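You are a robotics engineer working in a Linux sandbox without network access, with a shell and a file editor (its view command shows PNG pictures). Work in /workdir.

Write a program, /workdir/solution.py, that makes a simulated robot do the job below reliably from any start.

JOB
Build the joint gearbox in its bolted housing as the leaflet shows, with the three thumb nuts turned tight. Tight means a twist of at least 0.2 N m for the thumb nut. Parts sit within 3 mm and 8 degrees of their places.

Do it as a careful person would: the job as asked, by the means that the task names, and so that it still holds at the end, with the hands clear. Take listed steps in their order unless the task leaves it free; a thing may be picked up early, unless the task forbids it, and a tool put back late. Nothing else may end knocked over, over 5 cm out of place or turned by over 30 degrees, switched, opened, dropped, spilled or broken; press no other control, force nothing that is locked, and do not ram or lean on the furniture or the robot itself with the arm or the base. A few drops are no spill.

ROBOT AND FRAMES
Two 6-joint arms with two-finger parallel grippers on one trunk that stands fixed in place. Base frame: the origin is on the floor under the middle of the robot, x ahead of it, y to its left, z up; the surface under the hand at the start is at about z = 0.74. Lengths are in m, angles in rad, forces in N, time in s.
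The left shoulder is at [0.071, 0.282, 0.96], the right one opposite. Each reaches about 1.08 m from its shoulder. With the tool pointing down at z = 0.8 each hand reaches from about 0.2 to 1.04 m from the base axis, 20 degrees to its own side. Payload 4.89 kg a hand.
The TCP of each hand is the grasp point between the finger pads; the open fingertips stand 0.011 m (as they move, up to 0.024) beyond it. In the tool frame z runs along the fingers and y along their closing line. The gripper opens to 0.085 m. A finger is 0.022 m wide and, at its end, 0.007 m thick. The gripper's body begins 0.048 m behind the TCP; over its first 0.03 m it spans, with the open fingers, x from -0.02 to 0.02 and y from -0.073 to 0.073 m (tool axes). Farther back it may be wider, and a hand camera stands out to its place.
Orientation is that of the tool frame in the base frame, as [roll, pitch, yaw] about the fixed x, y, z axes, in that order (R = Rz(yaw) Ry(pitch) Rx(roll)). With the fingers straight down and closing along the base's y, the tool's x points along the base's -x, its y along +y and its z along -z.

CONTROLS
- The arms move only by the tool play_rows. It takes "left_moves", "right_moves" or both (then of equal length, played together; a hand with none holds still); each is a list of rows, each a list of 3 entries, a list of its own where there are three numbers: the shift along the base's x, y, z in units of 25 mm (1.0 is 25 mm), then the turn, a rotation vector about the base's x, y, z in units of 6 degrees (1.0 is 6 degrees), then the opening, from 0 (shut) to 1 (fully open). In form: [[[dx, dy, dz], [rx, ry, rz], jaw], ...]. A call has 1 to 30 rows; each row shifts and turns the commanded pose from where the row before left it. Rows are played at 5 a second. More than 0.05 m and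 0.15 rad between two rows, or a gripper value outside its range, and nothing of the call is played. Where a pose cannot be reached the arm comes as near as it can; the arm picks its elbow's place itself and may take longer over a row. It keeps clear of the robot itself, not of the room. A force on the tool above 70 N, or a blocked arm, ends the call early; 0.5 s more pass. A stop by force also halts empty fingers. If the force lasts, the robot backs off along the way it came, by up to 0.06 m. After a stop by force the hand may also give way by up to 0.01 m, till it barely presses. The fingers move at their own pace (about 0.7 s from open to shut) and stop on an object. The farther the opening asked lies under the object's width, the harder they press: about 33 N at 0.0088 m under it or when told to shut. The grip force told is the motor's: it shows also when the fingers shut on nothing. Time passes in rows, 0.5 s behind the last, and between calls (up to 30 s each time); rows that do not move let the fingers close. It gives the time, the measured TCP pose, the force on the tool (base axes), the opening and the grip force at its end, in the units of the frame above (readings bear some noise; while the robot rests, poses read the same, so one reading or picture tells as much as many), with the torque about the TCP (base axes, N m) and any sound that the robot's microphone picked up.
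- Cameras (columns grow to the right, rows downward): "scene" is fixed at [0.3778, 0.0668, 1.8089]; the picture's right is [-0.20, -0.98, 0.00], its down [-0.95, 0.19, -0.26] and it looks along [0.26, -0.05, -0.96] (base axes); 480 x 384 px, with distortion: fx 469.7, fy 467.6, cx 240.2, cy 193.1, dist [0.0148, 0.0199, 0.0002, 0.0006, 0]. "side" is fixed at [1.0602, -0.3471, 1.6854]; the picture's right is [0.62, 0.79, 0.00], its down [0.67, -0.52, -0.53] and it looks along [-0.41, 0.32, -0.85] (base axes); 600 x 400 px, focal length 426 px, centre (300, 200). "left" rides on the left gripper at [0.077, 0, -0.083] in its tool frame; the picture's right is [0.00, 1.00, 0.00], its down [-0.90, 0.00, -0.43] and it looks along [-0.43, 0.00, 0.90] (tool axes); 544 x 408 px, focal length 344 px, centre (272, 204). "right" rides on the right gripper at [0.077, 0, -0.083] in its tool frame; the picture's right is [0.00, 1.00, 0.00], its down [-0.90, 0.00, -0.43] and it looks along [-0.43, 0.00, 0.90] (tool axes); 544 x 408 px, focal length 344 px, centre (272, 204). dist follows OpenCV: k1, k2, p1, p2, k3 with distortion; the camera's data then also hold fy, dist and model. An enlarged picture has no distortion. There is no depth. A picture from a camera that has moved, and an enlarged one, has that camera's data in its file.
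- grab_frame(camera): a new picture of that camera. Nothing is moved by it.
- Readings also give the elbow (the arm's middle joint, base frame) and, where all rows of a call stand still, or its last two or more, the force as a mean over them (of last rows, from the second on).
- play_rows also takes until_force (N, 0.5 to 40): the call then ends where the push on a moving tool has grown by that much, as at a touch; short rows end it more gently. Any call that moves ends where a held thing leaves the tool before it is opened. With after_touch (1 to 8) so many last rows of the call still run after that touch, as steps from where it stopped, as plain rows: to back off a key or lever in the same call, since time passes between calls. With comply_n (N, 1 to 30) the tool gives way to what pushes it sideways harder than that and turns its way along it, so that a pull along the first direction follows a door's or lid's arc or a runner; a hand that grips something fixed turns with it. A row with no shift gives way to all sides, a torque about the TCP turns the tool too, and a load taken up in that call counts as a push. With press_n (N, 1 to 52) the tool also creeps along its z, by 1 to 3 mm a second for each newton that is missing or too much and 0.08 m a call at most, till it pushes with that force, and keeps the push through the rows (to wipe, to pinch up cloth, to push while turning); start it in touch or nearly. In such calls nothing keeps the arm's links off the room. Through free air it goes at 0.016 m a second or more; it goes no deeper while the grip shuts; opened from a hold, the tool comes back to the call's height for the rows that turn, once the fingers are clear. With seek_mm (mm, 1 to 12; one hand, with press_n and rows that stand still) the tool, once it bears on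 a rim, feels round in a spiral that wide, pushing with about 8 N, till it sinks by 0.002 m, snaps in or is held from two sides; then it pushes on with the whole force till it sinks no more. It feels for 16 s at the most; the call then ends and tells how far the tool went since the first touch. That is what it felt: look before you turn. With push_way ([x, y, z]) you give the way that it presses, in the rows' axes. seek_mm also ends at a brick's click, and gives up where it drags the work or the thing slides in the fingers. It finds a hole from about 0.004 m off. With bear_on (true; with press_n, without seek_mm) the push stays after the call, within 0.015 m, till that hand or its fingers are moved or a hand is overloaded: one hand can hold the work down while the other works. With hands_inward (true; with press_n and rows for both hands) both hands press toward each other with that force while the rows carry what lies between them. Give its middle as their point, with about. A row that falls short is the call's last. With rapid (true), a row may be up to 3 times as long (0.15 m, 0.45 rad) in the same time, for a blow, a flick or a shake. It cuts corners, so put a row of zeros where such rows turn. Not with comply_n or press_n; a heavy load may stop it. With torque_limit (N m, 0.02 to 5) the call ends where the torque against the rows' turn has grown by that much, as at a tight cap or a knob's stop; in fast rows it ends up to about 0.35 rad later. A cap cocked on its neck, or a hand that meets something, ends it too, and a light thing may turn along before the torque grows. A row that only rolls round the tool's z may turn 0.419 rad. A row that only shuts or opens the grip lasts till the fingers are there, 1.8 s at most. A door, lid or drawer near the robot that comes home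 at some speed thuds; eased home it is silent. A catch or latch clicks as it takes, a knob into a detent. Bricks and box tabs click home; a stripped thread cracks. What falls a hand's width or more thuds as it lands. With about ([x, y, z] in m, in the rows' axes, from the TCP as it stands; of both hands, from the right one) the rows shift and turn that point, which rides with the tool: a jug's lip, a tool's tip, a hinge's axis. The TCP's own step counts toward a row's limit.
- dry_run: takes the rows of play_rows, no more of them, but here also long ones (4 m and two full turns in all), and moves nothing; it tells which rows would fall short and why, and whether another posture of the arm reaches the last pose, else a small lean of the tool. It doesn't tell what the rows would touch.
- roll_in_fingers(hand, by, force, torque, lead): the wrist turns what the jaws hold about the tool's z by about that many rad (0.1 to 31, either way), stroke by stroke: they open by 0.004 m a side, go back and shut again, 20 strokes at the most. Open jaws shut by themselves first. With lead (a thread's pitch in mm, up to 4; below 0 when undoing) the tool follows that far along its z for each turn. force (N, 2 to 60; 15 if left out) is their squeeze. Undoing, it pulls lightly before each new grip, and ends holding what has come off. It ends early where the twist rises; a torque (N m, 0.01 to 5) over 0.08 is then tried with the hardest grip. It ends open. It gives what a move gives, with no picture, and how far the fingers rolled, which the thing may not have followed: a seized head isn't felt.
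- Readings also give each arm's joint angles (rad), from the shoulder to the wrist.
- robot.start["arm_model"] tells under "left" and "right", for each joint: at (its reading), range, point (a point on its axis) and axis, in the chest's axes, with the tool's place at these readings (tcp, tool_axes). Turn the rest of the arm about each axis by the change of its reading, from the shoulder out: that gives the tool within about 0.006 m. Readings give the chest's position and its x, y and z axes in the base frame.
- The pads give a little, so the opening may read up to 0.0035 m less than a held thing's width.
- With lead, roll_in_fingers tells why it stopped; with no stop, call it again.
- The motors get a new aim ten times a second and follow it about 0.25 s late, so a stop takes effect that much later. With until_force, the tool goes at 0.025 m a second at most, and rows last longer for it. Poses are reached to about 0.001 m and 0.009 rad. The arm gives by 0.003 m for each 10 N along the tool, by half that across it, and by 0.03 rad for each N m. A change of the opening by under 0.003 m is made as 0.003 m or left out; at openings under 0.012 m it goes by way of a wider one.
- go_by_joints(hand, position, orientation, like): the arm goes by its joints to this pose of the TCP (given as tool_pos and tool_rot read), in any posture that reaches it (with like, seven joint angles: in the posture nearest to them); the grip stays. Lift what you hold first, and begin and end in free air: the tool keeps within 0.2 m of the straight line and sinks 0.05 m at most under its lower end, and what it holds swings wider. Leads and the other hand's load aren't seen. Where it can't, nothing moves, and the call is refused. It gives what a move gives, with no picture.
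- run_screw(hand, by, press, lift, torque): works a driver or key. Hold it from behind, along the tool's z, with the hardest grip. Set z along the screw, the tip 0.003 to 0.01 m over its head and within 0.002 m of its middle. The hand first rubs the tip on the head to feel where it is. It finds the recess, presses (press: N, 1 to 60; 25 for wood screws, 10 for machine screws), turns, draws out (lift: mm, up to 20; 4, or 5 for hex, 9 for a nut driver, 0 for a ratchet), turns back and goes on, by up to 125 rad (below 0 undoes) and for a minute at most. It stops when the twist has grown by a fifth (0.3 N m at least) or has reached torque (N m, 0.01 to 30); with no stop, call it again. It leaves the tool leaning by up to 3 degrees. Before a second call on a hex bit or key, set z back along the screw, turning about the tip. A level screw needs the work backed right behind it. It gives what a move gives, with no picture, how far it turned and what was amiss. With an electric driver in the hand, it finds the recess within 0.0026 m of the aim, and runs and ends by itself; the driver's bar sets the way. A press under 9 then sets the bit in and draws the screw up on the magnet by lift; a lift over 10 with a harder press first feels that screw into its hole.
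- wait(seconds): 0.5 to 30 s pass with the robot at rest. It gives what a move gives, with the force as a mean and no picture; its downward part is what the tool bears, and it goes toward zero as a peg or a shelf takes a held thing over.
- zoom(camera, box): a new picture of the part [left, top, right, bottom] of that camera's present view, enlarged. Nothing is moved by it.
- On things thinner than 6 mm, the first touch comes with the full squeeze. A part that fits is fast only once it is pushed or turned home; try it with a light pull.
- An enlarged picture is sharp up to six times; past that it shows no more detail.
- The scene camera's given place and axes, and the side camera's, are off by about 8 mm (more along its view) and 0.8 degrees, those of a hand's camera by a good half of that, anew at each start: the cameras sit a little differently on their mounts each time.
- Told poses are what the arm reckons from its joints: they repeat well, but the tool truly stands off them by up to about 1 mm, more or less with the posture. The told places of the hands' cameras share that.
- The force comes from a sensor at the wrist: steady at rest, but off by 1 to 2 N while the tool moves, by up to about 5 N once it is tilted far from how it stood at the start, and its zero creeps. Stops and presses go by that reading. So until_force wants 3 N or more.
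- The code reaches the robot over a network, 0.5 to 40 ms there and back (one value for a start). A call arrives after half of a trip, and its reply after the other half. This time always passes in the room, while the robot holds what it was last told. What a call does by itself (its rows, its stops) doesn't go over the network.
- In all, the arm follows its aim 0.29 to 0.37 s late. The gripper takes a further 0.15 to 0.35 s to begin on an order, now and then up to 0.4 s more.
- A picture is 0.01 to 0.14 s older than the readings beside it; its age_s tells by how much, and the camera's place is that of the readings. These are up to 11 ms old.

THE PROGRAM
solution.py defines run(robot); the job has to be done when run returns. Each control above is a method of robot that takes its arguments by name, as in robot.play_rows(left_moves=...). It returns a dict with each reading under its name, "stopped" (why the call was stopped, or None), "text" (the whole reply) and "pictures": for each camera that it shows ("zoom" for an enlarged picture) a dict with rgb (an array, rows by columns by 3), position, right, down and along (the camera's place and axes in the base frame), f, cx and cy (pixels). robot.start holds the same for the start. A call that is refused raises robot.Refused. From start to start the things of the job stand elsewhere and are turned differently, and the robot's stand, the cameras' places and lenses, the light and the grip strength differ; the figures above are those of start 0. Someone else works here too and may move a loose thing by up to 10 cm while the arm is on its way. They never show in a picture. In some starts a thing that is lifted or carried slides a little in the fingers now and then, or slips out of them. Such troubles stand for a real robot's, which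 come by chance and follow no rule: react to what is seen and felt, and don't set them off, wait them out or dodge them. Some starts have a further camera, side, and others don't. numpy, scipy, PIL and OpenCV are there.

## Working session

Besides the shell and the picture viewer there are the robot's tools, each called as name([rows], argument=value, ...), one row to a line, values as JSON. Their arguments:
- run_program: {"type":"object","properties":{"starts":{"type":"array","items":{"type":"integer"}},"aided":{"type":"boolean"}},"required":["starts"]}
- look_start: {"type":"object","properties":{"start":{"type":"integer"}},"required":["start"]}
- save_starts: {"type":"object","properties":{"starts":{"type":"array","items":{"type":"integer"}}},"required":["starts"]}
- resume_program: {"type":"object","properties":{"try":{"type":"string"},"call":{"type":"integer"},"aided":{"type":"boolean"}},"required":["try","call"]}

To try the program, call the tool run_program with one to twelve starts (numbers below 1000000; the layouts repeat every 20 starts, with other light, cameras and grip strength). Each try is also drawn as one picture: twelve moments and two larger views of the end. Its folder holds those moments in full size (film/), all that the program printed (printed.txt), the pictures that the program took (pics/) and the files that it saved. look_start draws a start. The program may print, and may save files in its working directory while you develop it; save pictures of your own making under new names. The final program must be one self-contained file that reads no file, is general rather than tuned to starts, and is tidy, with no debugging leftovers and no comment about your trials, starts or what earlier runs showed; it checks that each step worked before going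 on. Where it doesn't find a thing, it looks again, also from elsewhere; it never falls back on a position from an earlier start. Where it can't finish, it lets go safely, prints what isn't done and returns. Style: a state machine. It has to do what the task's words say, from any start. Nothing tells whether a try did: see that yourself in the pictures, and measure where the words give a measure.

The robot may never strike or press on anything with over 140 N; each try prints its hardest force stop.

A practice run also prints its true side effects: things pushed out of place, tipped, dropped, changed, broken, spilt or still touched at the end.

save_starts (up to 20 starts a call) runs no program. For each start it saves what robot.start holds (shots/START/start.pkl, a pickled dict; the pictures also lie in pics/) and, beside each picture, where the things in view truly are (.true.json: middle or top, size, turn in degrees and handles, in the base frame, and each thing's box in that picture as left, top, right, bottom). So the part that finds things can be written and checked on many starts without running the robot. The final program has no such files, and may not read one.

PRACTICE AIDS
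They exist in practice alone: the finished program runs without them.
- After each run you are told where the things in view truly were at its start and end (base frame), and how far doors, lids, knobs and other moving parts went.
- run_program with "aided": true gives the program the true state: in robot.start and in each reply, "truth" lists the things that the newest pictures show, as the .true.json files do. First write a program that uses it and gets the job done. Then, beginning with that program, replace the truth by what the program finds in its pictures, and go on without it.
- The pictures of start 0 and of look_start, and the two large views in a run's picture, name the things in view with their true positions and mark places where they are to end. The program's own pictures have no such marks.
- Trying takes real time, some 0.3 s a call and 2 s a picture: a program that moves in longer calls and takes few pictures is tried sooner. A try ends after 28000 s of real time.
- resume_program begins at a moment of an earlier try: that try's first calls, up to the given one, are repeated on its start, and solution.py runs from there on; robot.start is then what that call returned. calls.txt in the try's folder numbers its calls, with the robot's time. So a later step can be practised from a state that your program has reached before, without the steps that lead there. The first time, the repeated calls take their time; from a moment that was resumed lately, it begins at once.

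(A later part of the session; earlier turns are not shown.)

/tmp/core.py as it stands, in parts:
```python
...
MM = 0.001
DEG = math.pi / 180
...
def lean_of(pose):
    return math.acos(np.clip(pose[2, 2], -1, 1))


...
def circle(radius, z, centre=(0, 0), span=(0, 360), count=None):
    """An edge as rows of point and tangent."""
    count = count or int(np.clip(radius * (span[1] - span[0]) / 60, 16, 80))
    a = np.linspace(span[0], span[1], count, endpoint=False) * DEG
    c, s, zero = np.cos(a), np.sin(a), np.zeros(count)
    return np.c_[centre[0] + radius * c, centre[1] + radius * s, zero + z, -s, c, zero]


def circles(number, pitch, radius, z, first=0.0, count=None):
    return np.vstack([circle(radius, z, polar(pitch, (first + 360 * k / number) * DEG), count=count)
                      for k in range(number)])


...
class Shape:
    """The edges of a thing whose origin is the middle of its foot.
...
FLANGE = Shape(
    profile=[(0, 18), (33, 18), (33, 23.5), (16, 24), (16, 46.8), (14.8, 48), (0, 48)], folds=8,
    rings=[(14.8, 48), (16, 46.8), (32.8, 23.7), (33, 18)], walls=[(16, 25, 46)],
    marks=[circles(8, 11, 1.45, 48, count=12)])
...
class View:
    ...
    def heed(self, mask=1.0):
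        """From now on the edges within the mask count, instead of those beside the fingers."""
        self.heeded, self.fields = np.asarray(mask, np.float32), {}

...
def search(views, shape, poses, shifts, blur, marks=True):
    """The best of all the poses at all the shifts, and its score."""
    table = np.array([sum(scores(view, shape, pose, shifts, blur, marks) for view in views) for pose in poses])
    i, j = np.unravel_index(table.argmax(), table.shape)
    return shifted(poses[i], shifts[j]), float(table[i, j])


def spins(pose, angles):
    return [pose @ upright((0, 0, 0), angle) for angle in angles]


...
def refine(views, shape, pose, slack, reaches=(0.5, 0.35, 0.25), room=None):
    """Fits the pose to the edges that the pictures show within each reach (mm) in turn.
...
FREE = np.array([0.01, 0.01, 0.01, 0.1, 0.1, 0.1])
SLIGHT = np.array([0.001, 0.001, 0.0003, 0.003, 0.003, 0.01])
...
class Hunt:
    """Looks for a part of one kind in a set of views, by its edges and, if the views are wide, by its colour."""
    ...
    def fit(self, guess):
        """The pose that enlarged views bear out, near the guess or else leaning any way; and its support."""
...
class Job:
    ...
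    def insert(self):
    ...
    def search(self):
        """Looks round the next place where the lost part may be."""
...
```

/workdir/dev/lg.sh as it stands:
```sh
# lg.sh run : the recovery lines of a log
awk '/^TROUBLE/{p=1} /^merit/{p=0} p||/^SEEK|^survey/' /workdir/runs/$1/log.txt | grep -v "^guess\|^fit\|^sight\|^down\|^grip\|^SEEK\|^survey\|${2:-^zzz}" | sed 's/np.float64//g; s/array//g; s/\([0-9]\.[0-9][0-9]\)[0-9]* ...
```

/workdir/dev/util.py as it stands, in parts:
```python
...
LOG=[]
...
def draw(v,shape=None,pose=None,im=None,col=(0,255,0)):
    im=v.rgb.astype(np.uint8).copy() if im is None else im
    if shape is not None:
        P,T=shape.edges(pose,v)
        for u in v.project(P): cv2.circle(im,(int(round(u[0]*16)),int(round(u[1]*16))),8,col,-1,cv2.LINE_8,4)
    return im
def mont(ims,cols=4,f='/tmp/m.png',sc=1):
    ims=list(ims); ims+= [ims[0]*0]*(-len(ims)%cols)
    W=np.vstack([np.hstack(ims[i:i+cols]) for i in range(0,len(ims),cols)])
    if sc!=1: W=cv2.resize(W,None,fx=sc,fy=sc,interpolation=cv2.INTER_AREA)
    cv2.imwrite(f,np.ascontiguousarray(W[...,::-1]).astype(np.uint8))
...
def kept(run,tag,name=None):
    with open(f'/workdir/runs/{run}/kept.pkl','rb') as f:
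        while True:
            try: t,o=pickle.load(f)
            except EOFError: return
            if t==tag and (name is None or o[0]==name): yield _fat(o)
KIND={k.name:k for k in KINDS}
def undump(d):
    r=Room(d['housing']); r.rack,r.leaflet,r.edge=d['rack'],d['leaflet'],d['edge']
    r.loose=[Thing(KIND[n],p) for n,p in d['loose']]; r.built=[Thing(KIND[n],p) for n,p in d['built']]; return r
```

```bash
cd /workdir && cat src/40_arm.py src/75_hunt.py; cat dev/util.py dev/hooks.py dev/drop.py dev/resume.py
```

```text
# ---------------------------------------------------------------- moving

ROW_SHIFT, ROW_TURN = 0.025, 6 * DEG
WRIST_LIMIT = 2.8
STRETCH, SIDE_OFFSET, WRIST_LINK, WRIST_RADIUS, HAND_LENGTH = 0.812, 0.1333, 0.1, 0.07, 0.242


class Arm:
    """One arm with its gripper and hand camera. Its poses are in its own reckoning of the base frame."""

    def __init__(self, robot, name, readings):
        self.robot, self.name, self.readings = robot, name, readings
        self.side = 1 if name == "left" else -1
        self.base = np.add(robot.start["chest position"], robot.start["arm_model"][name]["point"][0])
        self.mount = MOUNT
        self.bias, self.pictures = np.zeros(3), 0
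        self.housing = None
        self.aim = self.pose
        self.opening = min(self.width, FULL_WIDTH)

    @property
    def pose(self):
        axes = Rotation.from_euler("xyz", self.readings[self.name + "_tool_rot"]).as_matrix()
        return frame(self.readings[self.name + "_tool_pos"] - self.bias, axes)

    @property
    def width(self):
        return self.readings[self.name + "_width"]

    @property
    def force(self):
        return np.array(self.readings.get(self.name + "_mean force", self.readings[self.name + "_force"]))

    def call(self, control, **arguments):
        reply = getattr(self.robot, control)(**arguments)
        self.readings.update(reply)
        return reply

    def bearing(self, point):
        """The tool's yaw at which the wrist is in the middle of its range."""
        offset = math.asin(min(1.0, SIDE_OFFSET / apart(point, self.base)))
        return math.atan2(point[1] - self.base[1], point[0] - self.base[0]) + self.side * offset

    def yaw(self, pose):
        middle = self.bearing(pose[:3, 3])
        return middle + wrap(yaw_of(pose[:3, :3] @ tool_axes(0)) - middle)

    def wrist(self, pose):
        """Where the wrist's two links lie: from the hand's end to the bend between them and on to the forearm."""
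        start = pose[:3, 3] - HAND_LENGTH * pose[:3, 2]
        across = polar(1, self.bearing(start) + math.pi / 2)
        bend = start - WRIST_LINK * unit(np.cross(pose[:3, 2], across))
        return start, bend, bend + self.side * SIDE_OFFSET * across

    def stretch(self, pose):
        """How far the upper arm and the forearm have to reach for the pose."""
        return float(np.linalg.norm(self.wrist(pose)[2] - self.base))

    def twist(self, pose):
        """How far the last joint is from the middle of its range."""
        start, bend, _ = self.wrist(pose)
        x, y, _ = (bend - start) @ pose[:3, :3]
        return max(abs(math.atan2(y, x)), abs(self.yaw(pose) - self.bearing(pose[:3, 3])))

    def reaches(self, pose):
        room_to_fold = min(apart(point, self.base) for point in (pose[:3, 3], self.wrist(pose)[0])) > 0.24
        return room_to_fold and 0.15 < self.stretch(pose) < STRETCH and self.twist(pose) < WRIST_LIMIT

    def balls(self, pose, width):
        """Rows of place and radius that cover the hand and the wrist at the pose."""
        return np.vstack([placed(pose, hand_balls(round(width, 3))), np.c_[self.wrist(pose)[1:], [WRIST_RADIUS] * 2]])

    def looking_at(self, point, distance, yaw=0.0, tilt=0.0, high=0.0):
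        """The tool's pose that shows the point so high above the picture's middle, leaning if the reach asks it."""
        outward = polar(1, self.bearing(point) - math.pi / 2)
        for lean in np.arange(0, 1, 0.05):
            axes = rotation(outward * lean) @ tool_axes(yaw, tilt)
            pose = frame(point - axes @ apply(MOUNT, (0, -high * distance, distance)), axes)
            if self.stretch(pose) < STRETCH - 0.01:
                break
        return pose

    def between(self, start, end, stride):
        """Poses from start to end, turning the way that keeps the wrist within its range."""
        yaws = self.yaw(start), self.yaw(end)
        leans = [rotation(-UP * yaw) @ pose[:3, :3] for yaw, pose in zip(yaws, (start, end))]
        lean = Rotation.from_matrix(leans[1] @ leans[0].T).as_rotvec()
        shift = end[:3, 3] - start[:3, 3]
        turn = math.hypot(abs(yaws[1] - yaws[0]) + abs(lean[2]), math.hypot(lean[0], lean[1]))
        count = max(1, math.ceil(max(np.linalg.norm(shift) / stride, turn / 0.14) - 1e-6))
        return [frame(start[:3, 3] + shift * t,
                      rotation(UP * (yaws[0] + (yaws[1] - yaws[0]) * t)) @ rotation(lean * t) @ leans[0])
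                for t in np.arange(1, count + 1) / count]

    def play(self, poses, **options):
        """Plays one row for each pose. Gives why the arm was stopped, or None."""
        rows = []
        for pose in poses:
            step = difference(pose, self.aim)
            rows.append([(step[:3] / ROW_SHIFT).tolist(), (step[3:] / ROW_TURN).tolist(), self.opening / FULL_WIDTH])
            self.aim = pose
        for first in range(0, len(rows), 30):
            reply = self.call("play_rows", **{self.name + "_moves": rows[first:first + 30]}, **options)
            if reply["stopped"] or "out of reach" in reply["text"]:
                self.aim = self.pose
                return reply["stopped"] or "out of reach"
        return None

    def move(self, *goals, stride=0.045, rest=0, **options):
        poses, start = [], self.aim
        for goal in goals:
            poses += self.between(start, goal, stride)
            start = goal
        return self.play(poses + [start] * rest, **options)

    def settle(self, goal, within=0.6 * MM):
        """Makes up for what the arm misses of the goal sideways."""
        for _ in range(3):
            error = difference(goal, self.pose)
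            wrong = np.abs(error) > (within, within, 1.0 * MM, 0.0065, 0.0065, 0.0065)
            if not wrong.any():
                break
            self.aim = nudged(goal, -error * wrong)
            self.move(goal, rest=1)

    def set_jaws(self, opening):
        self.opening = float(np.clip(opening, 0, FULL_WIDTH))
        return self.play([self.aim])

    def view(self, picture):
        tool = camera_pose(picture) @ inverse(MOUNT)
        self.pictures += 1
        self.bias = self.bias + (self.pose[:3, 3] - tool[:3, 3]) / min(self.pictures, 6)
        return View(picture, tool @ self.mount, tool, self.width)

    def look(self):
        return self.view(self.robot.grab_frame(camera=self.name)["pictures"][self.name])

    def look_at(self, points):
        """An enlarged picture that just holds the points, as far as the camera sees them."""
        whole = self.robot.start["pictures"][self.name]
        size = np.array(whole["rgb"].shape[1::-1])
        local = apply(inverse(self.pose @ self.mount), points)
        pixels = np.clip(local[:, :2] / local[:, 2:] * whole["f"] + (whole["cx"], whole["cy"]), 0, size)
        low, high = pixels.min(0), pixels.max(0)
        extent = size * max(1 / 6, ((high - low) / size).max())
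        corner = np.clip((low + high - extent) / 2, 0, size - extent)
        box = [int(round(value)) for value in (*corner, *(corner + extent))]
        return self.view(self.robot.zoom(camera=self.name, box=box)["pictures"]["zoom"])


# ---------------------------------------------------------------- finding a part that may lie anywhere, in any pose

def cube(reach, step):
    return grid(*[steps(reach, step)] * 3)


def best_first(fits):
    return sorted(fits, key=lambda fit: -fit[1])


def leanings(kind, middle):
    """Poses of a part with its middle at the place, spread evenly over the ways it can lean."""
    step = np.clip(5.5 * MM / kind.size, 15 * DEG, 22.5 * DEG)
    return [frame(middle, rotation(UP * heading) @ rotation((0, lean, 0))) @ frame(-UP * kind.height / 2)
            for lean in np.linspace(0, kind.topples, round(kind.topples / step) + 1)
            for heading in turn_in(max(1, round(2 * math.pi * math.sin(lean) / step)))]


def unexplained(view, room):
    """A mask that leaves out the leaflet, the loose parts and the edges of the housing, its contents and the rack."""
    mask, width = view.beside_fingers.copy(), 2 * MM / view.pixel_size(room.housing[:3, 3])
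    view.paint_out(mask, room.leaflet_corners())
    for x, y, radius, top in [post for thing in room.loose for post in thing.posts]:
        view.paint_out(mask, hull(frame((x, y, 0)), radius + 2 * MM, room.table, top + MM))
    for x, y, radius, top in room.housing_posts + [post for thing in room.built for post in thing.posts]:
        if radius < 10 * MM:
            foot = DECK if top > room.table + DECK else PLATE_TOP
            view.paint_out(mask, hull(frame((x, y, 0)), radius + 1.5 * MM, room.table + foot, top + MM))
    known = [(HOUSING, room.housing), (PLATE, room.housing), (RACK, room.rack)]
    for shape, pose in known + [(thing.kind.shape, thing.pose) for thing in room.built]:
        if pose is not None:
            points, tangents = shape.edges(pose, view)
            shown = ~room.hides(points, view.eye)
            dashes = view.project(points[shown, None] + tangents[shown, None] * np.array([[-3.5], [3.5]]) * MM)
            cv2.polylines(mask, list(dashes.round().astype(np.int32)), False, 0, round(2 * width))
    return mask


def hue_map(view, room, kind):
    """Where the picture has the kind's colour.

    Steel mirrors what is round it, and the housing and the rack are grey too: so unexplained edges count as well.
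    """
    hue = colour_maps(view, room)[kind.colour] * view.beside_fingers
    for other in room.loose + room.built:
        if other.kind.colour == kind.colour:
            view.paint_out(hue, hull(other.pose, other.kind.radius + MM, other.kind.height / 2, other.kind.height + MM))
    if kind.colour not in ("steel", "black"):
        return hue
    view.heed(unexplained(view, room))
    busy = np.minimum(2 * cv2.GaussianBlur(np.linalg.norm(view.edge_field(1.0), axis=2), (0, 0), 2.5), 1)
    clear = np.ones_like(hue)
    view.paint_out(clear, np.r_[hull(room.housing, 86 * MM, 0, DECK), box(room.housing, PLATE_HALF + 3 * MM, PLATE_TOP)])
    if room.rack is not None:
        view.paint_out(clear, box(room.rack, RACK_HALF + 3 * MM, RACK_TOP))
    return np.maximum(hue * clear, np.maximum(hue, 0.6) * busy)


class Hunt:
    """Looks for a part of one kind in a set of views, by its edges and, if the views are wide, by its colour."""

    def __init__(self, views, room, kind, wide):
        self.views, self.room, self.kind = views, room, kind
        self.step = max(3 * MM, kind.size / 11)
        self.hues = [hue_map(view, room, kind) for view in views] if wide else []

    def oddness(self, pose, shifts):
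        """A penalty for each shift at which the part would hover or stick in something, and a small one for leaning."""
        skin = (apply(pose, self.kind.skin) + shifts[:, None]).reshape(-1, 3)
        gaps = np.minimum(self.room.gaps(skin), skin[:, 2] - self.room.table).reshape(len(shifts), -1).min(1)
        return 0.04 * np.clip(np.abs(gaps) / MM - 2.5, 0, 8) + 0.08 * min(1.0, 3 * abs(math.sin(2 * lean_of(pose))))

    def best(self, poses, shifts, blur, marks=False, resting=False):
        """The best of all the poses at all the shifts, and its mean score over the views that show it."""
        table = np.zeros((len(poses), len(shifts)))
        showing = max(sum(view.shows(apply(poses[0], UP * self.kind.height / 2)) for view in self.views), 2.5)
        for row, pose in zip(table, poses):
            for view in self.views:
                row += scores(view, self.kind.shape, pose, shifts, blur, marks) / showing
            for view, hue in zip(self.views, self.hues):
                row += sample(hue, view.project(apply(pose, self.kind.body) + shifts[:, None])).mean(1) / showing
        if resting:
            least = np.percentile(table, 95) if table.size > 2000 else table.min()
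            for row, pose in zip(table, poses):
                likely = row >= least
                row[~likely] = -1
                if likely.any():
                    row[likely] -= self.oddness(pose, shifts[likely])
        i, j = np.unravel_index(table.argmax(), table.shape)
        return shifted(poses[i], shifts[j]), float(table[i, j])

    def polish(self, pose, blurs, marks=False, resting=False):
        for blur in np.array(blurs) * MM:
            turns = steps(1, 1) * blur / self.kind.size
            turns = grid(turns, turns, turns if marks else (0.0,)) @ pose[:3, :3].T
            poses = [swung(pose, apply(pose, UP * self.kind.height / 2), turn) for turn in turns]
            pose, score = self.best(poses, cube(2 * blur, blur), blur, marks, resting)
        return pose, score

    def places(self, middle, reach):
        """Where the part's middle may be, by the colour there and by what it could rest on; and how likely."""
        kind, room = self.kind, self.room
        cells = np.r_[middle[:2], room.table] + grid(steps(reach, self.step), steps(reach, self.step),
                                                     np.arange(6 * MM, 0.125, self.step))
        votes, voters = np.zeros((2, len(cells)))
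        for view, hue in zip(self.views, self.hues):
            spread, pixels = 0.6 * kind.radius / view.pixel_size(cells[len(cells) // 2]), view.project(cells)
            votes += sample(cv2.GaussianBlur(hue, (0, 0), spread), pixels)
            voters += sample(cv2.GaussianBlur(view.beside_fingers, (0, 0), spread), pixels)
        votes /= np.maximum(voters, 2.5)
        cells, votes = cells[votes > 0.2], votes[votes > 0.2]
        if not len(cells):
            return cells, votes
        gaps = np.concatenate([room.gaps(some) for some in np.array_split(cells, len(cells) // 5000 + 1)])
        rests = gaps > (3 * MM if kind is RING_PIN else -4 * MM)
        rests &= (np.minimum(gaps, cells[:, 2] - room.table) < kind.size + self.step) & (room.from_edge(cells) > 3 * MM)
        return cells[rests], votes[rests]

    def guesses(self, middle, reach):
        """Poses that the views suggest within reach of the middle: the convincing at once, then the best of the rest."""
        kind, doubtful = self.kind, []
        cells, votes = self.places(middle, reach)
        while len(cells) and len(doubtful) < 10:
            centre = cells[votes.argmax()]
            patch = np.abs(cells - centre).max(1) < max(24 * MM, kind.size)
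            likeliest = cells[patch][np.argsort(-votes[patch])[:400]]
            cells, votes = cells[~patch], votes[~patch]
            pose, _ = self.best(leanings(kind, centre), likeliest - centre, self.step / 2, resting=True)
            pose, score = self.polish(pose, (2, 1.5, 1, 1), resting=True)
            note("guess", apply(pose, UP * kind.height / 2) * 1000, lean_of(pose) / DEG, score)
            if score > 0.95:
                yield pose
            else:
                doubtful.append((pose, score))
        yield from [pose for pose, score in best_first(doubtful)[:2] if score > 0.5]

    def sharpen(self, guess):
        """The pose near the guess that suits the part's round edges best, and its score."""
        pose, _ = self.polish(guess, (1.5, 1.5, 1))
        pose, _ = self.best([pose], cube(4 * MM, 0.5 * MM), 0.45 * MM)
        return self.polish(pose, (0.7, 0.5, 0.35))

    def confirm(self, pose):
        """Fits the part's turn and its fine pose. Gives that and its support."""
        shape = self.kind.shape
        if shape.folds:
            pose, _ = self.best(spins(pose, turn_in(120)[:120 // shape.folds]), cube(MM, MM), MM, True)
            pose, _ = self.polish(pose, (1.5, 1, 1, 0.6), True)
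        pose, _ = refine(self.views, shape, pose, FREE, (1, 0.7, 0.5), self.room)
        supports = [refine([view], shape, pose, SLIGHT, room=self.room)[1] for view in self.views]
        note("fit", np.array(supports))
        return pose, float(np.median(supports)) if supports else 0.0

    def fit(self, guess):
        """The pose that enlarged views bear out, near the guess or else leaning any way; and its support."""
        fits, starts = [self.confirm(self.sharpen(guess)[0])], []
        if fits[0][1] < 0.7 or self.kind is THUMB_NUT:
            for view in self.views:
                view.heed(unexplained(view, self.room))
            for pose, _ in best_first(self.best([pose], cube(12 * MM, 3 * MM), 1.8 * MM, resting=True)
                                      for pose in leanings(self.kind, apply(guess, UP * self.kind.height / 2))):
                if len(starts) < 14 and all(pose[:3, 2] @ other[:3, 2] < 0.85 for other in starts):
                    starts.append(pose)
            fits += [self.confirm(pose) for pose, _ in best_first(map(self.sharpen, starts))[:2]]
        pose, support = best_first(fits)[0]
        sunk = self.room.table - apply(pose, self.kind.skin)[:, 2].min()
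        return shifted(pose, UP * sunk) if 0 < sunk < 1.5 * MM else pose, support


def slide_in_fingers(view, room, kind, hold):
    """How far the held part has moved up along its axis between the pads, and the support for that."""
    view.heed()
    pose = view.tool @ hold
    shifts = grid([0.0], steps(0.5, 0.5), np.arange(-12, 10, 0.25)) * MM
    shifts = shifts @ np.c_[view.tool[:3, :2], pose[:3, 2]].T
    moved, support = refine([view], kind.shape, search([view], kind.shape, [pose], shifts, 0.3 * MM)[0], SLIGHT, room=room)
    return float((moved[:3, 3] - pose[:3, 3]) @ pose[:3, 2]), support


def height_over(view, room, kind, goal):
    """How far above the goal the part sits, and the support for that."""
    shifts = grid(steps(0.5, 0.5), steps(0.5, 0.5), np.arange(-3, 15, 0.25)) * MM
    pose, support = refine([view], kind.shape, search([view], kind.shape, [goal], shifts, 0.3 * MM)[0], SLIGHT, room=room)
    return pose[2, 3] - goal[2, 3], support


def sits_in(thing, seat):
    """Whether the part is in the seat; a nut may be anywhere on its stud."""
    kind, offset = thing.kind, thing.place - seat[:3, 3]
    if kind is THUMB_NUT:
        offset[2] -= np.clip(offset[2], 0, kind.entry - 3 * MM)
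    turned = abs(wrap(yaw_of(thing.pose) - yaw_of(seat), 2 * math.pi / kind.shape.folds)) if kind.shape.folds else 0.0
    return np.linalg.norm(offset) < 2.5 * MM and max(lean_of(thing.pose), turned) < 6 * DEG


import sys,json,glob,pickle,time,os
import numpy as np
from PIL import Image
np.set_printoptions(precision=2,suppress=True,linewidth=170)
os.system('cat /workdir/src/* > /tmp/core.py'); sys.path.insert(0,'/tmp')
import core
core.note=lambda *a: LOG.append(a)
core.keep=lambda *a: None
LOG=[]
from core import *
def truth(n):
    T={}
    for f in glob.glob(f'/workdir/shots/{n%20}/pics/*.true.json'):
        for t in json.load(open(f))['things']: T[(t['name'],tuple(t['centre']))]=t
    return list(T.values())
def load(f):
    p=json.load(open(f[:-4]+'.json'))
    for k in('position','right','down','along'): p[k]=np.array(p[k])
    p['rgb']=np.array(Image.open(f).convert('RGB')); return p
def hview(p,mount,width=.085):
    tool=camera_pose(p)@inverse(MOUNT); return View(p,tool@mount,tool,width)
def draw(v,shape=None,pose=None,im=None,col=(0,255,0)):
    im=v.rgb.astype(np.uint8).copy() if im is None else im
    if shape is not None:
        P,T=shape.edges(pose,v)
        for u in v.project(P): cv2.circle(im,(int(round(u[0]*16)),int(round(u[1]*16))),8,col,-1,cv2.LINE_8,4)
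    return im
def mont(ims,cols=4,f='/tmp/m.png',sc=1):
    ims=list(ims); ims+= [ims[0]*0]*(-len(ims)%cols)
    W=np.vstack([np.hstack(ims[i:i+cols]) for i in range(0,len(ims),cols)])
    if sc!=1: W=cv2.resize(W,None,fx=sc,fy=sc,interpolation=cv2.INTER_AREA)
    cv2.imwrite(f,np.ascontiguousarray(W[...,::-1]).astype(np.uint8))
class Fake:
    def __init__(s,n): s.start=pickle.load(open(f'/workdir/shots/{n}/start.pkl','rb'))
def fake_arms(n=0):
    r=Fake(n); rd=dict(r.start); return [Arm(r,k,rd) for k in('left','right')]
def _fat(o):
    if isinstance(o,dict) and o.get('view'):
        v=View({'rgb':cv2.imdecode(o['rgb'],1),'f':o['focal'][0],'fy':o['focal'][1],'cx':o['centre'][0]+.5,'cy':o['centre'][1]+.5,'dist':o['dist']},o['camera'],o['tool'],o['width']); return v
    if isinstance(o,list): return [_fat(x) for x in o]
    return o
def kept(run,tag,name=None):
    with open(f'/workdir/runs/{run}/kept.pkl','rb') as f:
        while True:
            try: t,o=pickle.load(f)
            except EOFError: return
            if t==tag and (name is None or o[0]==name): yield _fat(o)
KIND={k.name:k for k in KINDS}
def undump(d):
    r=Room(d['housing']); r.rack,r.leaflet,r.edge=d['rack'],d['leaflet'],d['edge']
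    r.loose=[Thing(KIND[n],p) for n,p in d['loose']]; r.built=[Thing(KIND[n],p) for n,p in d['built']]; return r

import pickle as _pk, time as _tm
_n=[0]
def note(*a):
    np.set_printoptions(precision=2,suppress=True,linewidth=170)
    with open('log.txt','a') as f: print(*[round(float(x),2) if isinstance(x,(float,np.floating)) else x for x in a],file=f)
def _slim(o):
    if isinstance(o,View):
        return {'view':1,'rgb':cv2.imencode('.png',o.rgb.astype(np.uint8))[1],'camera':o.camera,'tool':o.tool,'width':o.width,'focal':o.focal,'centre':o.centre,'dist':o.distortion}
    if isinstance(o,(list,tuple)): return [_slim(x) for x in o]
    return o
def keep(tag,o):
    _n[0]+=1
    with open('kept.pkl','ab') as f: _pk.dump((tag,_slim(o)),f)
def tell(arm):
    return [r for r in arm.readings['text'].split('\n') if not r.startswith(('left_','right_','chest','time')) and 'joints allow' not in r]
def dump(room):
    return {'housing':room.housing,'rack':room.rack,'leaflet':room.leaflet,'edge':room.edge,'loose':[(t.kind.name,t.pose) for t in room.loose],'built':[(t.kind.name,t.pose) for t in room.built]}
_bs=Job.begin_search
def _begin(self,kind,place):
    keep('check',(kind.name,{'room':dump(self.room),'arm':self.arm.name,'lost':kind.name,'place':np.array(place),'time':self.arm.readings['time'],
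        'pics':{k:{'f':p['f'],'cx':p['cx'],'cy':p['cy'],'shape':p['rgb'].shape} for k,p in self.robot.start['pictures'].items()},
        'arms':{a.name:{'mount':a.mount,'housing':a.housing,'bias':a.bias,'pictures':a.pictures} for a in self.arms}}))
    return _bs(self,kind,place)
Job.begin_search=_begin

# practice only: the fingers are opened on the way now and then, to get dropped parts to practise on
import random as _r
CHANCE={'ring pin':0.25,'spacer':0.35,'thumb nut':0.5,'lobed disc':0.0,'output flange':0.9,'gearbox cover':0.9,'cam':0.3}
OVER=0.7
_seen={}
_carry=Job.carry
def carry(self):
    k=self.thing.kind.name
    if not hasattr(self,'rng'): self.rng=_r.Random(int(self.robot.start['pictures']['left']['rgb'].sum()))
    self.arm.drop=None
    n=_seen.get(k,0)
    if self.rng.random()<(CHANCE.get(k,0.6) if k!='ring pin' else 0.0 if len(self.room.built)<6 else 0.25) and n<(2 if k=='ring pin' else 1):
        _seen[k]=n+1
        ch=seating(self.arm,self.room,self.thing,self.hold,self.seats[self.thing.kind])
        whole=0.09+apart(self.thing.place,ch[2][:3,3])
        self.arm.drop=whole-self.rng.uniform(0.0,0.05) if self.rng.random()<OVER else self.rng.uniform(0.04,whole)
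    return _carry(self)
Job.carry=carry
_play=Arm.play
def play(self,poses,**o):
    if getattr(self,'drop',None) is not None:
        if 'until_force' in o or self.opening>0: self.drop=None
        else:
            last=self.aim
            for i,p in enumerate(poses):
                self.drop-=np.linalg.norm(p[:3,3]-last[:3,3]); last=p
                if self.drop<0:
                    self.drop=None; rows=[]; w=self.width+0.006
                    for j,q in enumerate(poses[:i+2]):
                        s=difference(q,self.aim); self.aim=q
                        rows.append([(s[:3]/ROW_SHIFT).tolist(),(s[3:]/ROW_TURN).tolist(),0 if j<i-2 else w/FULL_WIDTH])
                    rows+=[[[0,0,0],[0,0,0],w/FULL_WIDTH]]*3
                    for f in range(0,len(rows),30): self.call('play_rows',**{self.name+'_moves':rows[f:f+30]})
                    self.aim=self.pose; self.set_jaws(0)
                    return 'PRACTICE DROP'
    return _play(self,poses,**o)
Arm.play=play

_rec=Job.recover
def recover(self):
    self.arm.drop=None
    return _rec(self)
Job.recover=recover
# resume.py RUN TAG INDEX : prints code that restores a Job from a kept 'round'/'close' entry or a checkpoint
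import sys,base64,zlib; sys.path.insert(0,'/workdir/dev')
from util import *
run,tag,i=sys.argv[1],sys.argv[2],int(sys.argv[3]); n=int(run.split('start')[1])%20
st=pickle.load(open(f'/workdir/shots/{n}/start.pkl','rb'))
e=list(kept(run,tag))[i]
if tag=='check': S=e[1]
else:
    v=e[1][0]; name='left' if len(sys.argv)<5 else sys.argv[4]
    S={'room':e[3],'arm':name,'lost':e[0],'place':e[2] if tag=='round' else e[2][:3,3],'arms':{a:{'mount':inverse(v.tool)@v.camera,'housing':e[3]['housing']} for a in('left','right')}}
S['start']={'arm_model':st['arm_model'],'chest position':st['chest position'],'pictures':{k:{'f':p['f'],'cx':p['cx'],'cy':p['cy'],'shape':p['rgb'].shape} for k,p in st['pictures'].items()}}
if 'pics' in S: S['start']['pictures']=S['pics']
print('time',S.get('time'),file=sys.stderr)
print('''
import base64 as _b,zlib as _z
_S=_pk.loads(_z.decompress(_b.b64decode(%r)))
class _Proxy:
    def __init__(s,r):
        s.r=r; s.start=dict(r.start); s.start.update(_S['start'])
        s.start['pictures']={k:dict(p,rgb=np.zeros(p['shape'])) for k,p in _S['start']['pictures'].items()}
    def __getattr__(s,k): return getattr(s.r,k)
def restore(robot,cls=None):
    K={k.name:k for k in KINDS}; p=_Proxy(robot)
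    p.start.update({k:v for k,v in robot.wait(seconds=0.5).items() if k!='pictures'})
    j=(cls or Job)(p); d=_S['room']; r=j.room=Room(d['housing']); r.rack,r.leaflet,r.edge=d['rack'],d['leaflet'],d['edge']
    r.loose=[Thing(K[n],q) for n,q in d['loose']]; r.built=[Thing(K[n],q) for n,q in d['built']]
    for t in r.built: j.seats[t.kind]=[s for s in j.seats[t.kind] if apart((r.housing@s)[:3,3],t.place)>0.008]
    for a in j.arms:
        a.__dict__.update(_S['arms'][a.name]); a.aim=a.pose
        if a.name==_S['arm']: j.arm=a
    j.begin_search(K[_S['lost']],_S['place']); return j
def run(robot):
    j=restore(robot); j.find_housing=j.search; j.run()
'''%base64.b64encode(zlib.compress(pickle.dumps(S))))
```

```bash
cd /workdir && sh dev/lg.sh 022_start32 | tail -40; ls runs/022_start31 | head -30; ls runs/022_start31 | wc -l
```

```text
TROUBLE 244.6 carry  5 (left hand): the held thing left the tool
search pin [0.83 0.25 0.74] 5
examine [805.29 224.07 746.7 ] 90.6 0.71
fetch [('left', True, (11.47), (0.01), (0.00), )]
aside [600.17 210.38 740.25] 0.0
TROUBLE 373.8 carry PRACTICE DROP
search pin [0.7 0. 0.74] 5
examine [714.24 11.49 778.02] 89.95 0.89
fetch [('left', True, (11.73), (0.01), (0.00), )]
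aside [560.17 190.38 740.25] 0.0
TROUBLE 446.6 set_aside  2 (left hand): the held thing left the tool
search pin [0.73 0.02 0.74] 5
examine [710.27 23.2 778.54] 89.22 0.89
fetch [('left', True, (10.01), (0.01), (0.00), )]
aside [560.17 190.38 780.25] 180.0
TROUBLE 652.9 carry PRACTICE DROP
search output flange [0.7 0.05 0.74] 5
examine [597.2 196.21 762.17] 96.79 0.13
search output flange [0.7 0.05 0.74] 5
examine [590.62 202.28 769.41] 61.61 0.17
search output flange [0.87 0.05 0.74] 5
search output flange [0.53 0.05 0.74] 5
examine [590.86 202.09 769.71] 62.42 0.16
search output flange [0.7 0.25 0.74] 5
examine [567.29 225.92 767.34] 126.23 0.61
fetch []
calls.txt
film
film.png
kept.pkl
log.txt
pics
printed.txt
solution.py
8
```

```bash
cd /workdir && cat src/30_vision.py | sed -n 1,211p; cat > /tmp/a.py <<'E'
import sys; sys.path.insert(0,'/workdir/dev')
from util import *
ims=[]
for run,i in (('022_start31',3),('022_start32',-1)):
    L=[e for e in kept(run,'close') if e[0]=='output flange']
    print(len(L))
    e=L[i]; room=undump(e[3])
    pose,s=Hunt(e[1],room,KIND[e[0]],False).fit(e[2]); print(s,LOG[-1],lean_of(pose)/DEG,pose[:3,2])
    ims+=[draw(v,FLANGE,pose) for v in e[1][:4]]
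mont(ims,4,sc=0.8)
E
OMP_NUM_THREADS=1 python3 /tmp/a.py
```

```text
# ---------------------------------------------------------------- seeing

def sample(image, pixels):
    shape = pixels.shape[:-1]
    flat = np.clip(pixels, -1e4, 1e4).astype(np.float32).reshape(-1, 2)
    size = len(flat)
    flat = np.resize(flat, (size // 1000 + 1, 1000, 2))
    values = cv2.remap(image, flat, None, cv2.INTER_LINEAR)
    return values.reshape(-1, *image.shape[2:])[:size].reshape(*shape, *image.shape[2:])


def doubled_gradient(image):
    gx, gy = (cv2.Sobel(image, cv2.CV_32F, dx, 1 - dx, scale=0.125) for dx in (1, 0))
    doubled = np.dstack([(gx * gx - gy * gy).sum(2), (2 * gx * gy).sum(2)])
    return doubled, np.sqrt(np.linalg.norm(doubled, axis=2)) + 1e-6


def camera_pose(picture):
    axes = np.c_[picture["right"], picture["down"], picture["along"]]
    return frame(picture["position"], Rotation.from_matrix(axes).as_matrix())


class View:
    """A picture with the pose of its camera and, for a hand camera, of the fingers in front of it."""

    def __init__(self, picture, camera, tool=None, width=0.0):
        self.rgb = np.asarray(picture["rgb"], np.float32)
        self.camera, self.tool, self.width = camera, tool, width
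        self.focal = np.array([picture["f"], picture.get("fy", picture["f"])])
        self.centre = np.array([picture["cx"], picture["cy"]]) - 0.5
        self.distortion = picture.get("dist")
        self.enlarged = picture["f"] > 1.3 * self.rgb.shape[1]
        self.heeded, self.fields = None, {}

    @property
    def eye(self):
        return self.camera[:3, 3]

    def project(self, points):
        local = (points - self.eye) @ self.camera[:3, :3]
        flat = local[..., :2] / np.maximum(local[..., 2:], 1e-3)
        if self.distortion is not None:
            square_radius = np.minimum((flat ** 2).sum(-1, keepdims=True), 1.0)
            flat = flat * (1 + self.distortion[0] * square_radius + self.distortion[1] * square_radius ** 2)
        return flat * self.focal + self.centre

    def on_plane(self, pixel, z):
        ray = self.camera[:3, :3] @ np.r_[(np.asarray(pixel) - self.centre) / self.focal, 1.0]
        return self.eye + ray * (z - self.eye[2]) / ray[2]

    def from_above(self, image, corner, step, size):
        """The image laid onto a level grid of cells, whose rows run along the base's x."""
        lens = np.array([[self.focal[0], 0, self.centre[0]], [0, self.focal[1], self.centre[1]], [0, 0, 1]])
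        mapping = lens @ self.camera[:3, :3].T @ np.c_[(0, step, 0), (step, 0, 0), corner - self.eye]
        return cv2.warpPerspective(image, mapping, size[::-1], flags=cv2.INTER_LINEAR | cv2.WARP_INVERSE_MAP)

    def pixel_size(self, point):
        return float((point - self.eye) @ self.camera[:3, 2] / self.focal[0])

    def shows(self, points):
        pixels = self.project(points)
        shown = (pixels > 2).all(-1) & (pixels < np.array(self.rgb.shape[1::-1]) - 3).all(-1)
        if self.tool is not None:
            to_tool = inverse(self.tool)
            eye = apply(to_tool, self.eye)
            rays = apply(to_tool, points) - eye
            rays = np.where(np.abs(rays) < 1e-9, 1e-9, rays)
            for low, high in finger_boxes(self.width):
                a, b = (low - eye) / rays, (high - eye) / rays
                enter, leave = np.minimum(a, b).max(-1), np.maximum(a, b).min(-1)
                shown &= ~((enter < leave) & (enter < 0.995) & (leave > 0))
        return shown

    def paint_out(self, mask, points):
        """Clears the mask where the picture shows the body that the points span."""
        outline = cv2.convexHull(np.clip(self.project(points), -5000, 5000).round().astype(np.int32))
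        cv2.fillConvexPoly(mask, outline, 0)

    @cached_property
    def beside_fingers(self):
        mask = np.ones(self.rgb.shape[:2], np.float32)
        for low, high in finger_boxes(self.width) if self.tool is not None else ():
            self.paint_out(mask, apply(self.tool, grid(*zip(low - 2 * MM, high + 2 * MM))))
        return mask

    def colour(self, points):
        return sample(self.rgb, self.project(points))

    @cached_property
    def tone(self):
        return cv2.GaussianBlur(np.sqrt(self.rgb + 5), (0, 0), 1.0)

    @cached_property
    def gradient(self):
        """Each pixel's edge as a vector at twice its angle, so that either polarity counts alike; and the noise.

        In an enlarged picture only sharp edges count, as shadows and gleams are soft there.
        """
        doubled, strength = doubled_gradient(self.tone)
        noise = float(np.median(strength)) + 0.01
        soft = doubled_gradient(cv2.GaussianBlur(self.tone, (0, 0), 3))[1] if self.enlarged else 0.0
        excess = np.maximum(strength - soft, 0) / ((3 if self.enlarged else 5) * noise)
        return doubled * (excess ** 2 / (excess ** 2 + 1) / strength ** 2)[..., None], noise

    def heed(self, mask=1.0):
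        """From now on the edges within the mask count, instead of those beside the fingers."""
        self.heeded, self.fields = np.asarray(mask, np.float32), {}

    def edge_field(self, blur):
        key = round(blur * 2) / 2
        if key not in self.fields:
            field = self.gradient[0] * (self.beside_fingers if self.heeded is None else self.heeded)[..., None]
            self.fields[key] = cv2.GaussianBlur(field, (0, 0), key) * math.hypot(1, key / 2) if key else field
        return self.fields[key]


def scores(view, shape, pose, shifts, blur, marks=True):
    """How well the picture's edges agree with the shape at each shift from the pose."""
    points, tangents = shape.edges(pose, view, marks)
    if len(points) < 12:
        return np.zeros(len(shifts))
    direction = unit(view.project(points + 1e-4 * tangents) - view.project(points))
    doubled = np.c_[direction[:, 1] ** 2 - direction[:, 0] ** 2, -2 * direction[:, 0] * direction[:, 1]]
    field = view.edge_field(blur / view.pixel_size(pose[:3, 3]))
    found = sample(field, view.project(points + shifts[:, None]))
    return (found * doubled).sum((1, 2)) / max(len(points), 60)


def search(views, shape, poses, shifts, blur, marks=True):
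    """The best of all the poses at all the shifts, and its score."""
    table = np.array([sum(scores(view, shape, pose, shifts, blur, marks) for view in views) for pose in poses])
    i, j = np.unravel_index(table.argmax(), table.shape)
    return shifted(poses[i], shifts[j]), float(table[i, j])


def spins(pose, angles):
    return [pose @ upright((0, 0, 0), angle) for angle in angles]


def find_edges(view, points, tangents, reach):
    """Looks for an edge across each point. Gives the direction across, where it lies and whether there is one."""
    across = unit(np.cross(tangents, points - view.eye))
    pixel = view.pixel_size(points.mean(0))
    offsets = steps(max(reach, 1.2 * pixel) + pixel, pixel / 2)
    profile = sample(view.tone, view.project(points[:, None] + offsets[:, None] * across[:, None]))
    slope, offsets = np.linalg.norm(profile[:, 2:] - profile[:, :-2], axis=2), offsets[2:-2]
    before, here, after = slope[:, :-2], slope[:, 1:-1], slope[:, 2:]
    merit = np.where((here >= after) & (here > before), here, 0) * np.exp(-(offsets / offsets[-1]) ** 2)
    row, best = np.arange(len(points)), merit.argmax(1)
    a, b, c = before[row, best], here[row, best], after[row, best]
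    offset = offsets[best] + np.clip(0.5 * (a - c) / np.minimum(a - 2 * b + c, -1e-6), -1, 1) * pixel / 2
    found = (merit[row, best] > 0) & (b > 3 * view.gradient[1])
    return across, points + offset[:, None] * across, found


def robust_weights(residuals, scale):
    return 1 / (1 + (residuals / scale) ** 2) / scale ** 2


def refine(views, shape, pose, slack, reaches=(0.5, 0.35, 0.25), room=None):
    """Fits the pose to the edges that the pictures show within each reach (mm) in turn.

    slack is how far each of the pose's six numbers may move; what stands in the room hides edges.
    Gives the pose and the share of the shape's edges that the pictures bear out.
    """
    prior, stiffness, support = pose, np.diag(10 / np.square(slack)), 0.0
    for reach in np.array(reaches) * MM:
        rows = []
        for view in views:
            points, tangents = shape.edges(pose, view)
            shown = ~room.hides(points, view.eye) if room else np.ones(len(points), bool)
            if shown.sum() >= 12:
                scale = np.full(shown.sum(), max(reach / 3, view.pixel_size(pose[:3, 3]) / 2))
                rows.append((points[shown], scale, *find_edges(view, points[shown], tangents[shown], reach)))
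        if not rows:
            return pose, 0.0
        points, scale, across, seen, found = map(np.concatenate, zip(*rows))
        local = apply(inverse(pose), points)
        for _ in range(4):
            points = apply(pose, local)
            residuals = (across * (seen - points)).sum(1)
            jacobian = np.c_[across, np.cross(points - pose[:3, 3], across)]
            weighted = jacobian.T * (robust_weights(residuals, scale) * found)
            pull = weighted @ residuals + stiffness @ difference(prior, pose)
            pose = nudged(pose, np.linalg.solve(weighted @ jacobian + stiffness, pull))
        support = float(np.mean(found & (np.abs(residuals) < np.maximum(0.2 * MM, 1.6 * scale))))
    return pose, support


FIXED = 1e-6
ON_TABLE = np.array([0.01, 0.01, FIXED, FIXED, FIXED, 0.1])
FREE = np.array([0.01, 0.01, 0.01, 0.1, 0.1, 0.1])
SLIGHT = np.array([0.001, 0.001, 0.0003, 0.003, 0.003, 0.01])


def fit_upright(view, shape, guess, reach):
    """Finds a thing that stands within reach of the guess, however it is turned."""
    step = max(0.6 * MM, reach / 30)
    pose, _ = search([view], shape, [guess], grid(steps(reach, step), steps(reach, step)), 0.8 * step, False)
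    near = grid(steps(1.2 * step, 0.3 * step), steps(1.2 * step, 0.3 * step))
    pose, _ = search([view], shape, [pose], near, 0.3 * step, False)
    if shape.folds:
        size = np.linalg.norm(shape.marks[:, :2], axis=1).mean()
        turn = min(4 * DEG, 0.6 * MM / size)
        pose, _ = search([view], shape, spins(pose, np.arange(0, 2 * math.pi / shape.folds, turn)),
                         grid(steps(0.5 * MM, 0.5 * MM), steps(0.5 * MM, 0.5 * MM)), 0.4 * MM)
        pose, _ = search([view], shape, spins(pose, steps(turn, turn / 3)),
                         grid(steps(0.6 * MM, 0.2 * MM), steps(0.6 * MM, 0.2 * MM)), 0.15 * MM)
    return refine([view], shape, pose, ON_TABLE)


11
0.6296296296296297 ('fit', array([0.21, 0.14, 0.2 , 0.19, 0.17])) 125.88548303564781 [ 0.68  0.44 -0.59]
4
0.6111111111111112 ('fit', array([0.3 , 0.35, 0.33, 0.14, 0.34])) 126.23324906384349 [ 0.58 -0.56 -0.59]
```

View /tmp/m.png

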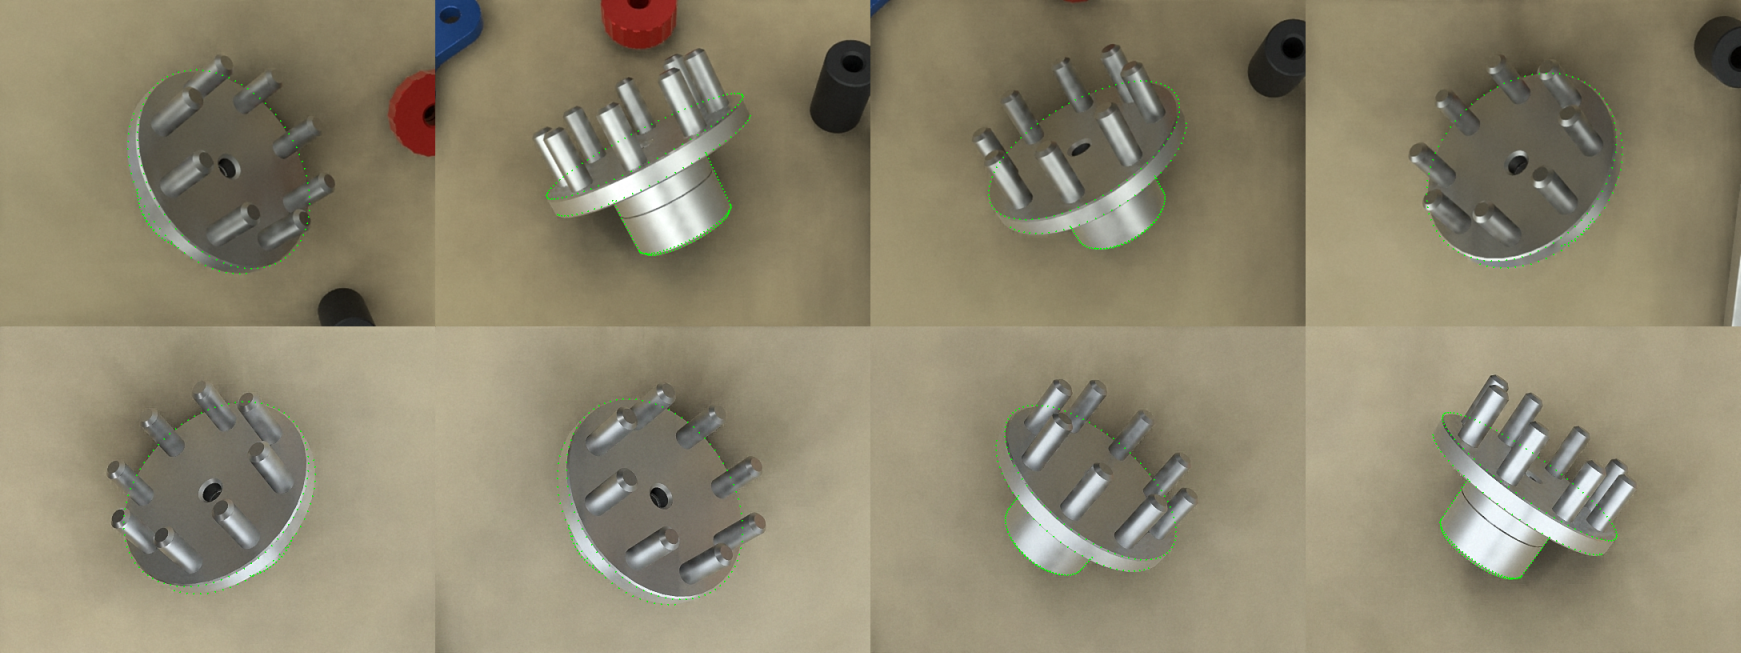

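```bash
cd /workdir && cat dev/sub.py; cat > /tmp/a.py <<'E'
import sys; sys.path.insert(0,'/workdir/dev')
from util import *
ims=[]
for run,i in (('022_start31',3),('022_start32',-1)):
    L=[e for e in kept(run,'close') if e[0]=='output flange']
    e=L[i]; room=undump(e[3]); V=e[1]
    pose,s=Hunt(V,room,KIND[e[0]],False).fit(e[2])
    for v in V: v.heed()
    best=[]
    for r in (2.4,2.6,2.8,3.0,3.2,3.4,4.0):
      for z in (-.5,0,.5,1):
        sh=Shape(marks=[circles(8,25.5,r,z,22.5,12)],folds=8)
        p,sc=search(V,sh,spins(pose,np.arange(0,45,.5)*DEG),np.zeros((1,3)),.2*MM)
        best.append((round(sc,2),r,z,p))
    best.sort(key=lambda b:-b[0]); print([b[:3] for b in best[:6]])
    pose=best[0][3]
    best=[]
    for r in np.arange(2.6,5.2,.2):
      for z in (17.5,18,18.5,19):
        sh=Shape(marks=[circle(r,z,count=60)])
        best.append((round(search(V,sh,[pose],np.zeros((1,3)),.1*MM)[1],2),round(r,1),z))
    print(sorted(best)[::-1][:6])
    sh=Shape(profile=[(0, 18), (21.5,18),(21.5,0),(29.5,0),(29.5,18),(33, 18), (33, 23.5), (16, 24), (16, 46.8), (14.8, 48), (0, 48)], folds=8,
      rings=[(14.8, 48), (16, 46.8), (32.8, 23.7), (33, 18),(4.2,18)], walls=[(16, 25, 46)],
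      marks=[circles(8, 11, 1.45, 48, count=12),circles(8,25.5,2.8,0,22.5,12)])
    pose,_=refine(V,sh,pose,FREE,(1,.7,.5),room)
    print([round(refine([v],sh,pose,SLIGHT,room=room)[1],2) for v in V])
    ims+=[draw(v,sh,pose) for v in V[:3]]
mont(ims,3)
E
OMP_NUM_THREADS=1 python3 /tmp/a.py
```

```text
def sub(f,*pairs):
    f='/workdir/src/'+f
    s=open(f).read()
    for a,b in pairs:
        assert s.count(a)==1,(f,a,s.count(a))
        s=s.replace(a,b)
    open(f,'w').write(s)
def between(f,a,b,new):
    f='/workdir/src/'+f
    s=open(f).read(); i=s.index(a); j=s.index(b,i)
    open(f,'w').write(s[:i]+new+s[j:])
[(1.2, 2.4, 0), (0.95, 3.4, 1), (0.91, 2.6, 0), (0.8, 3.2, 1), (0.72, 2.4, -0.5), (0.62, 2.8, 0)]
[(2.51, np.float64(3.2), 19), (2.4, np.float64(3.4), 19), (2.24, np.float64(3.0), 19), (1.99, np.float64(3.6), 19), (1.76, np.float64(2.8), 19), (1.71, np.float64(3.0), 18.5)]
[0.51, 0.61, 0.55, 0.51, 0.52]
[(1.3, 3.4, 1), (1.14, 3.2, 1), (1.1, 2.4, -0.5), (1.07, 2.4, 0), (0.81, 2.6, 0), (0.8, 3.0, 1)]
[(2.64, np.float64(3.4), 18.5), (2.55, np.float64(3.2), 18.5), (2.36, np.float64(3.4), 19), (2.27, np.float64(3.6), 18.5), (2.22, np.float64(3.2), 19), (2.04, np.float64(3.6), 19)]
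[0.48, 0.44, 0.56, 0.66, 0.58]
```

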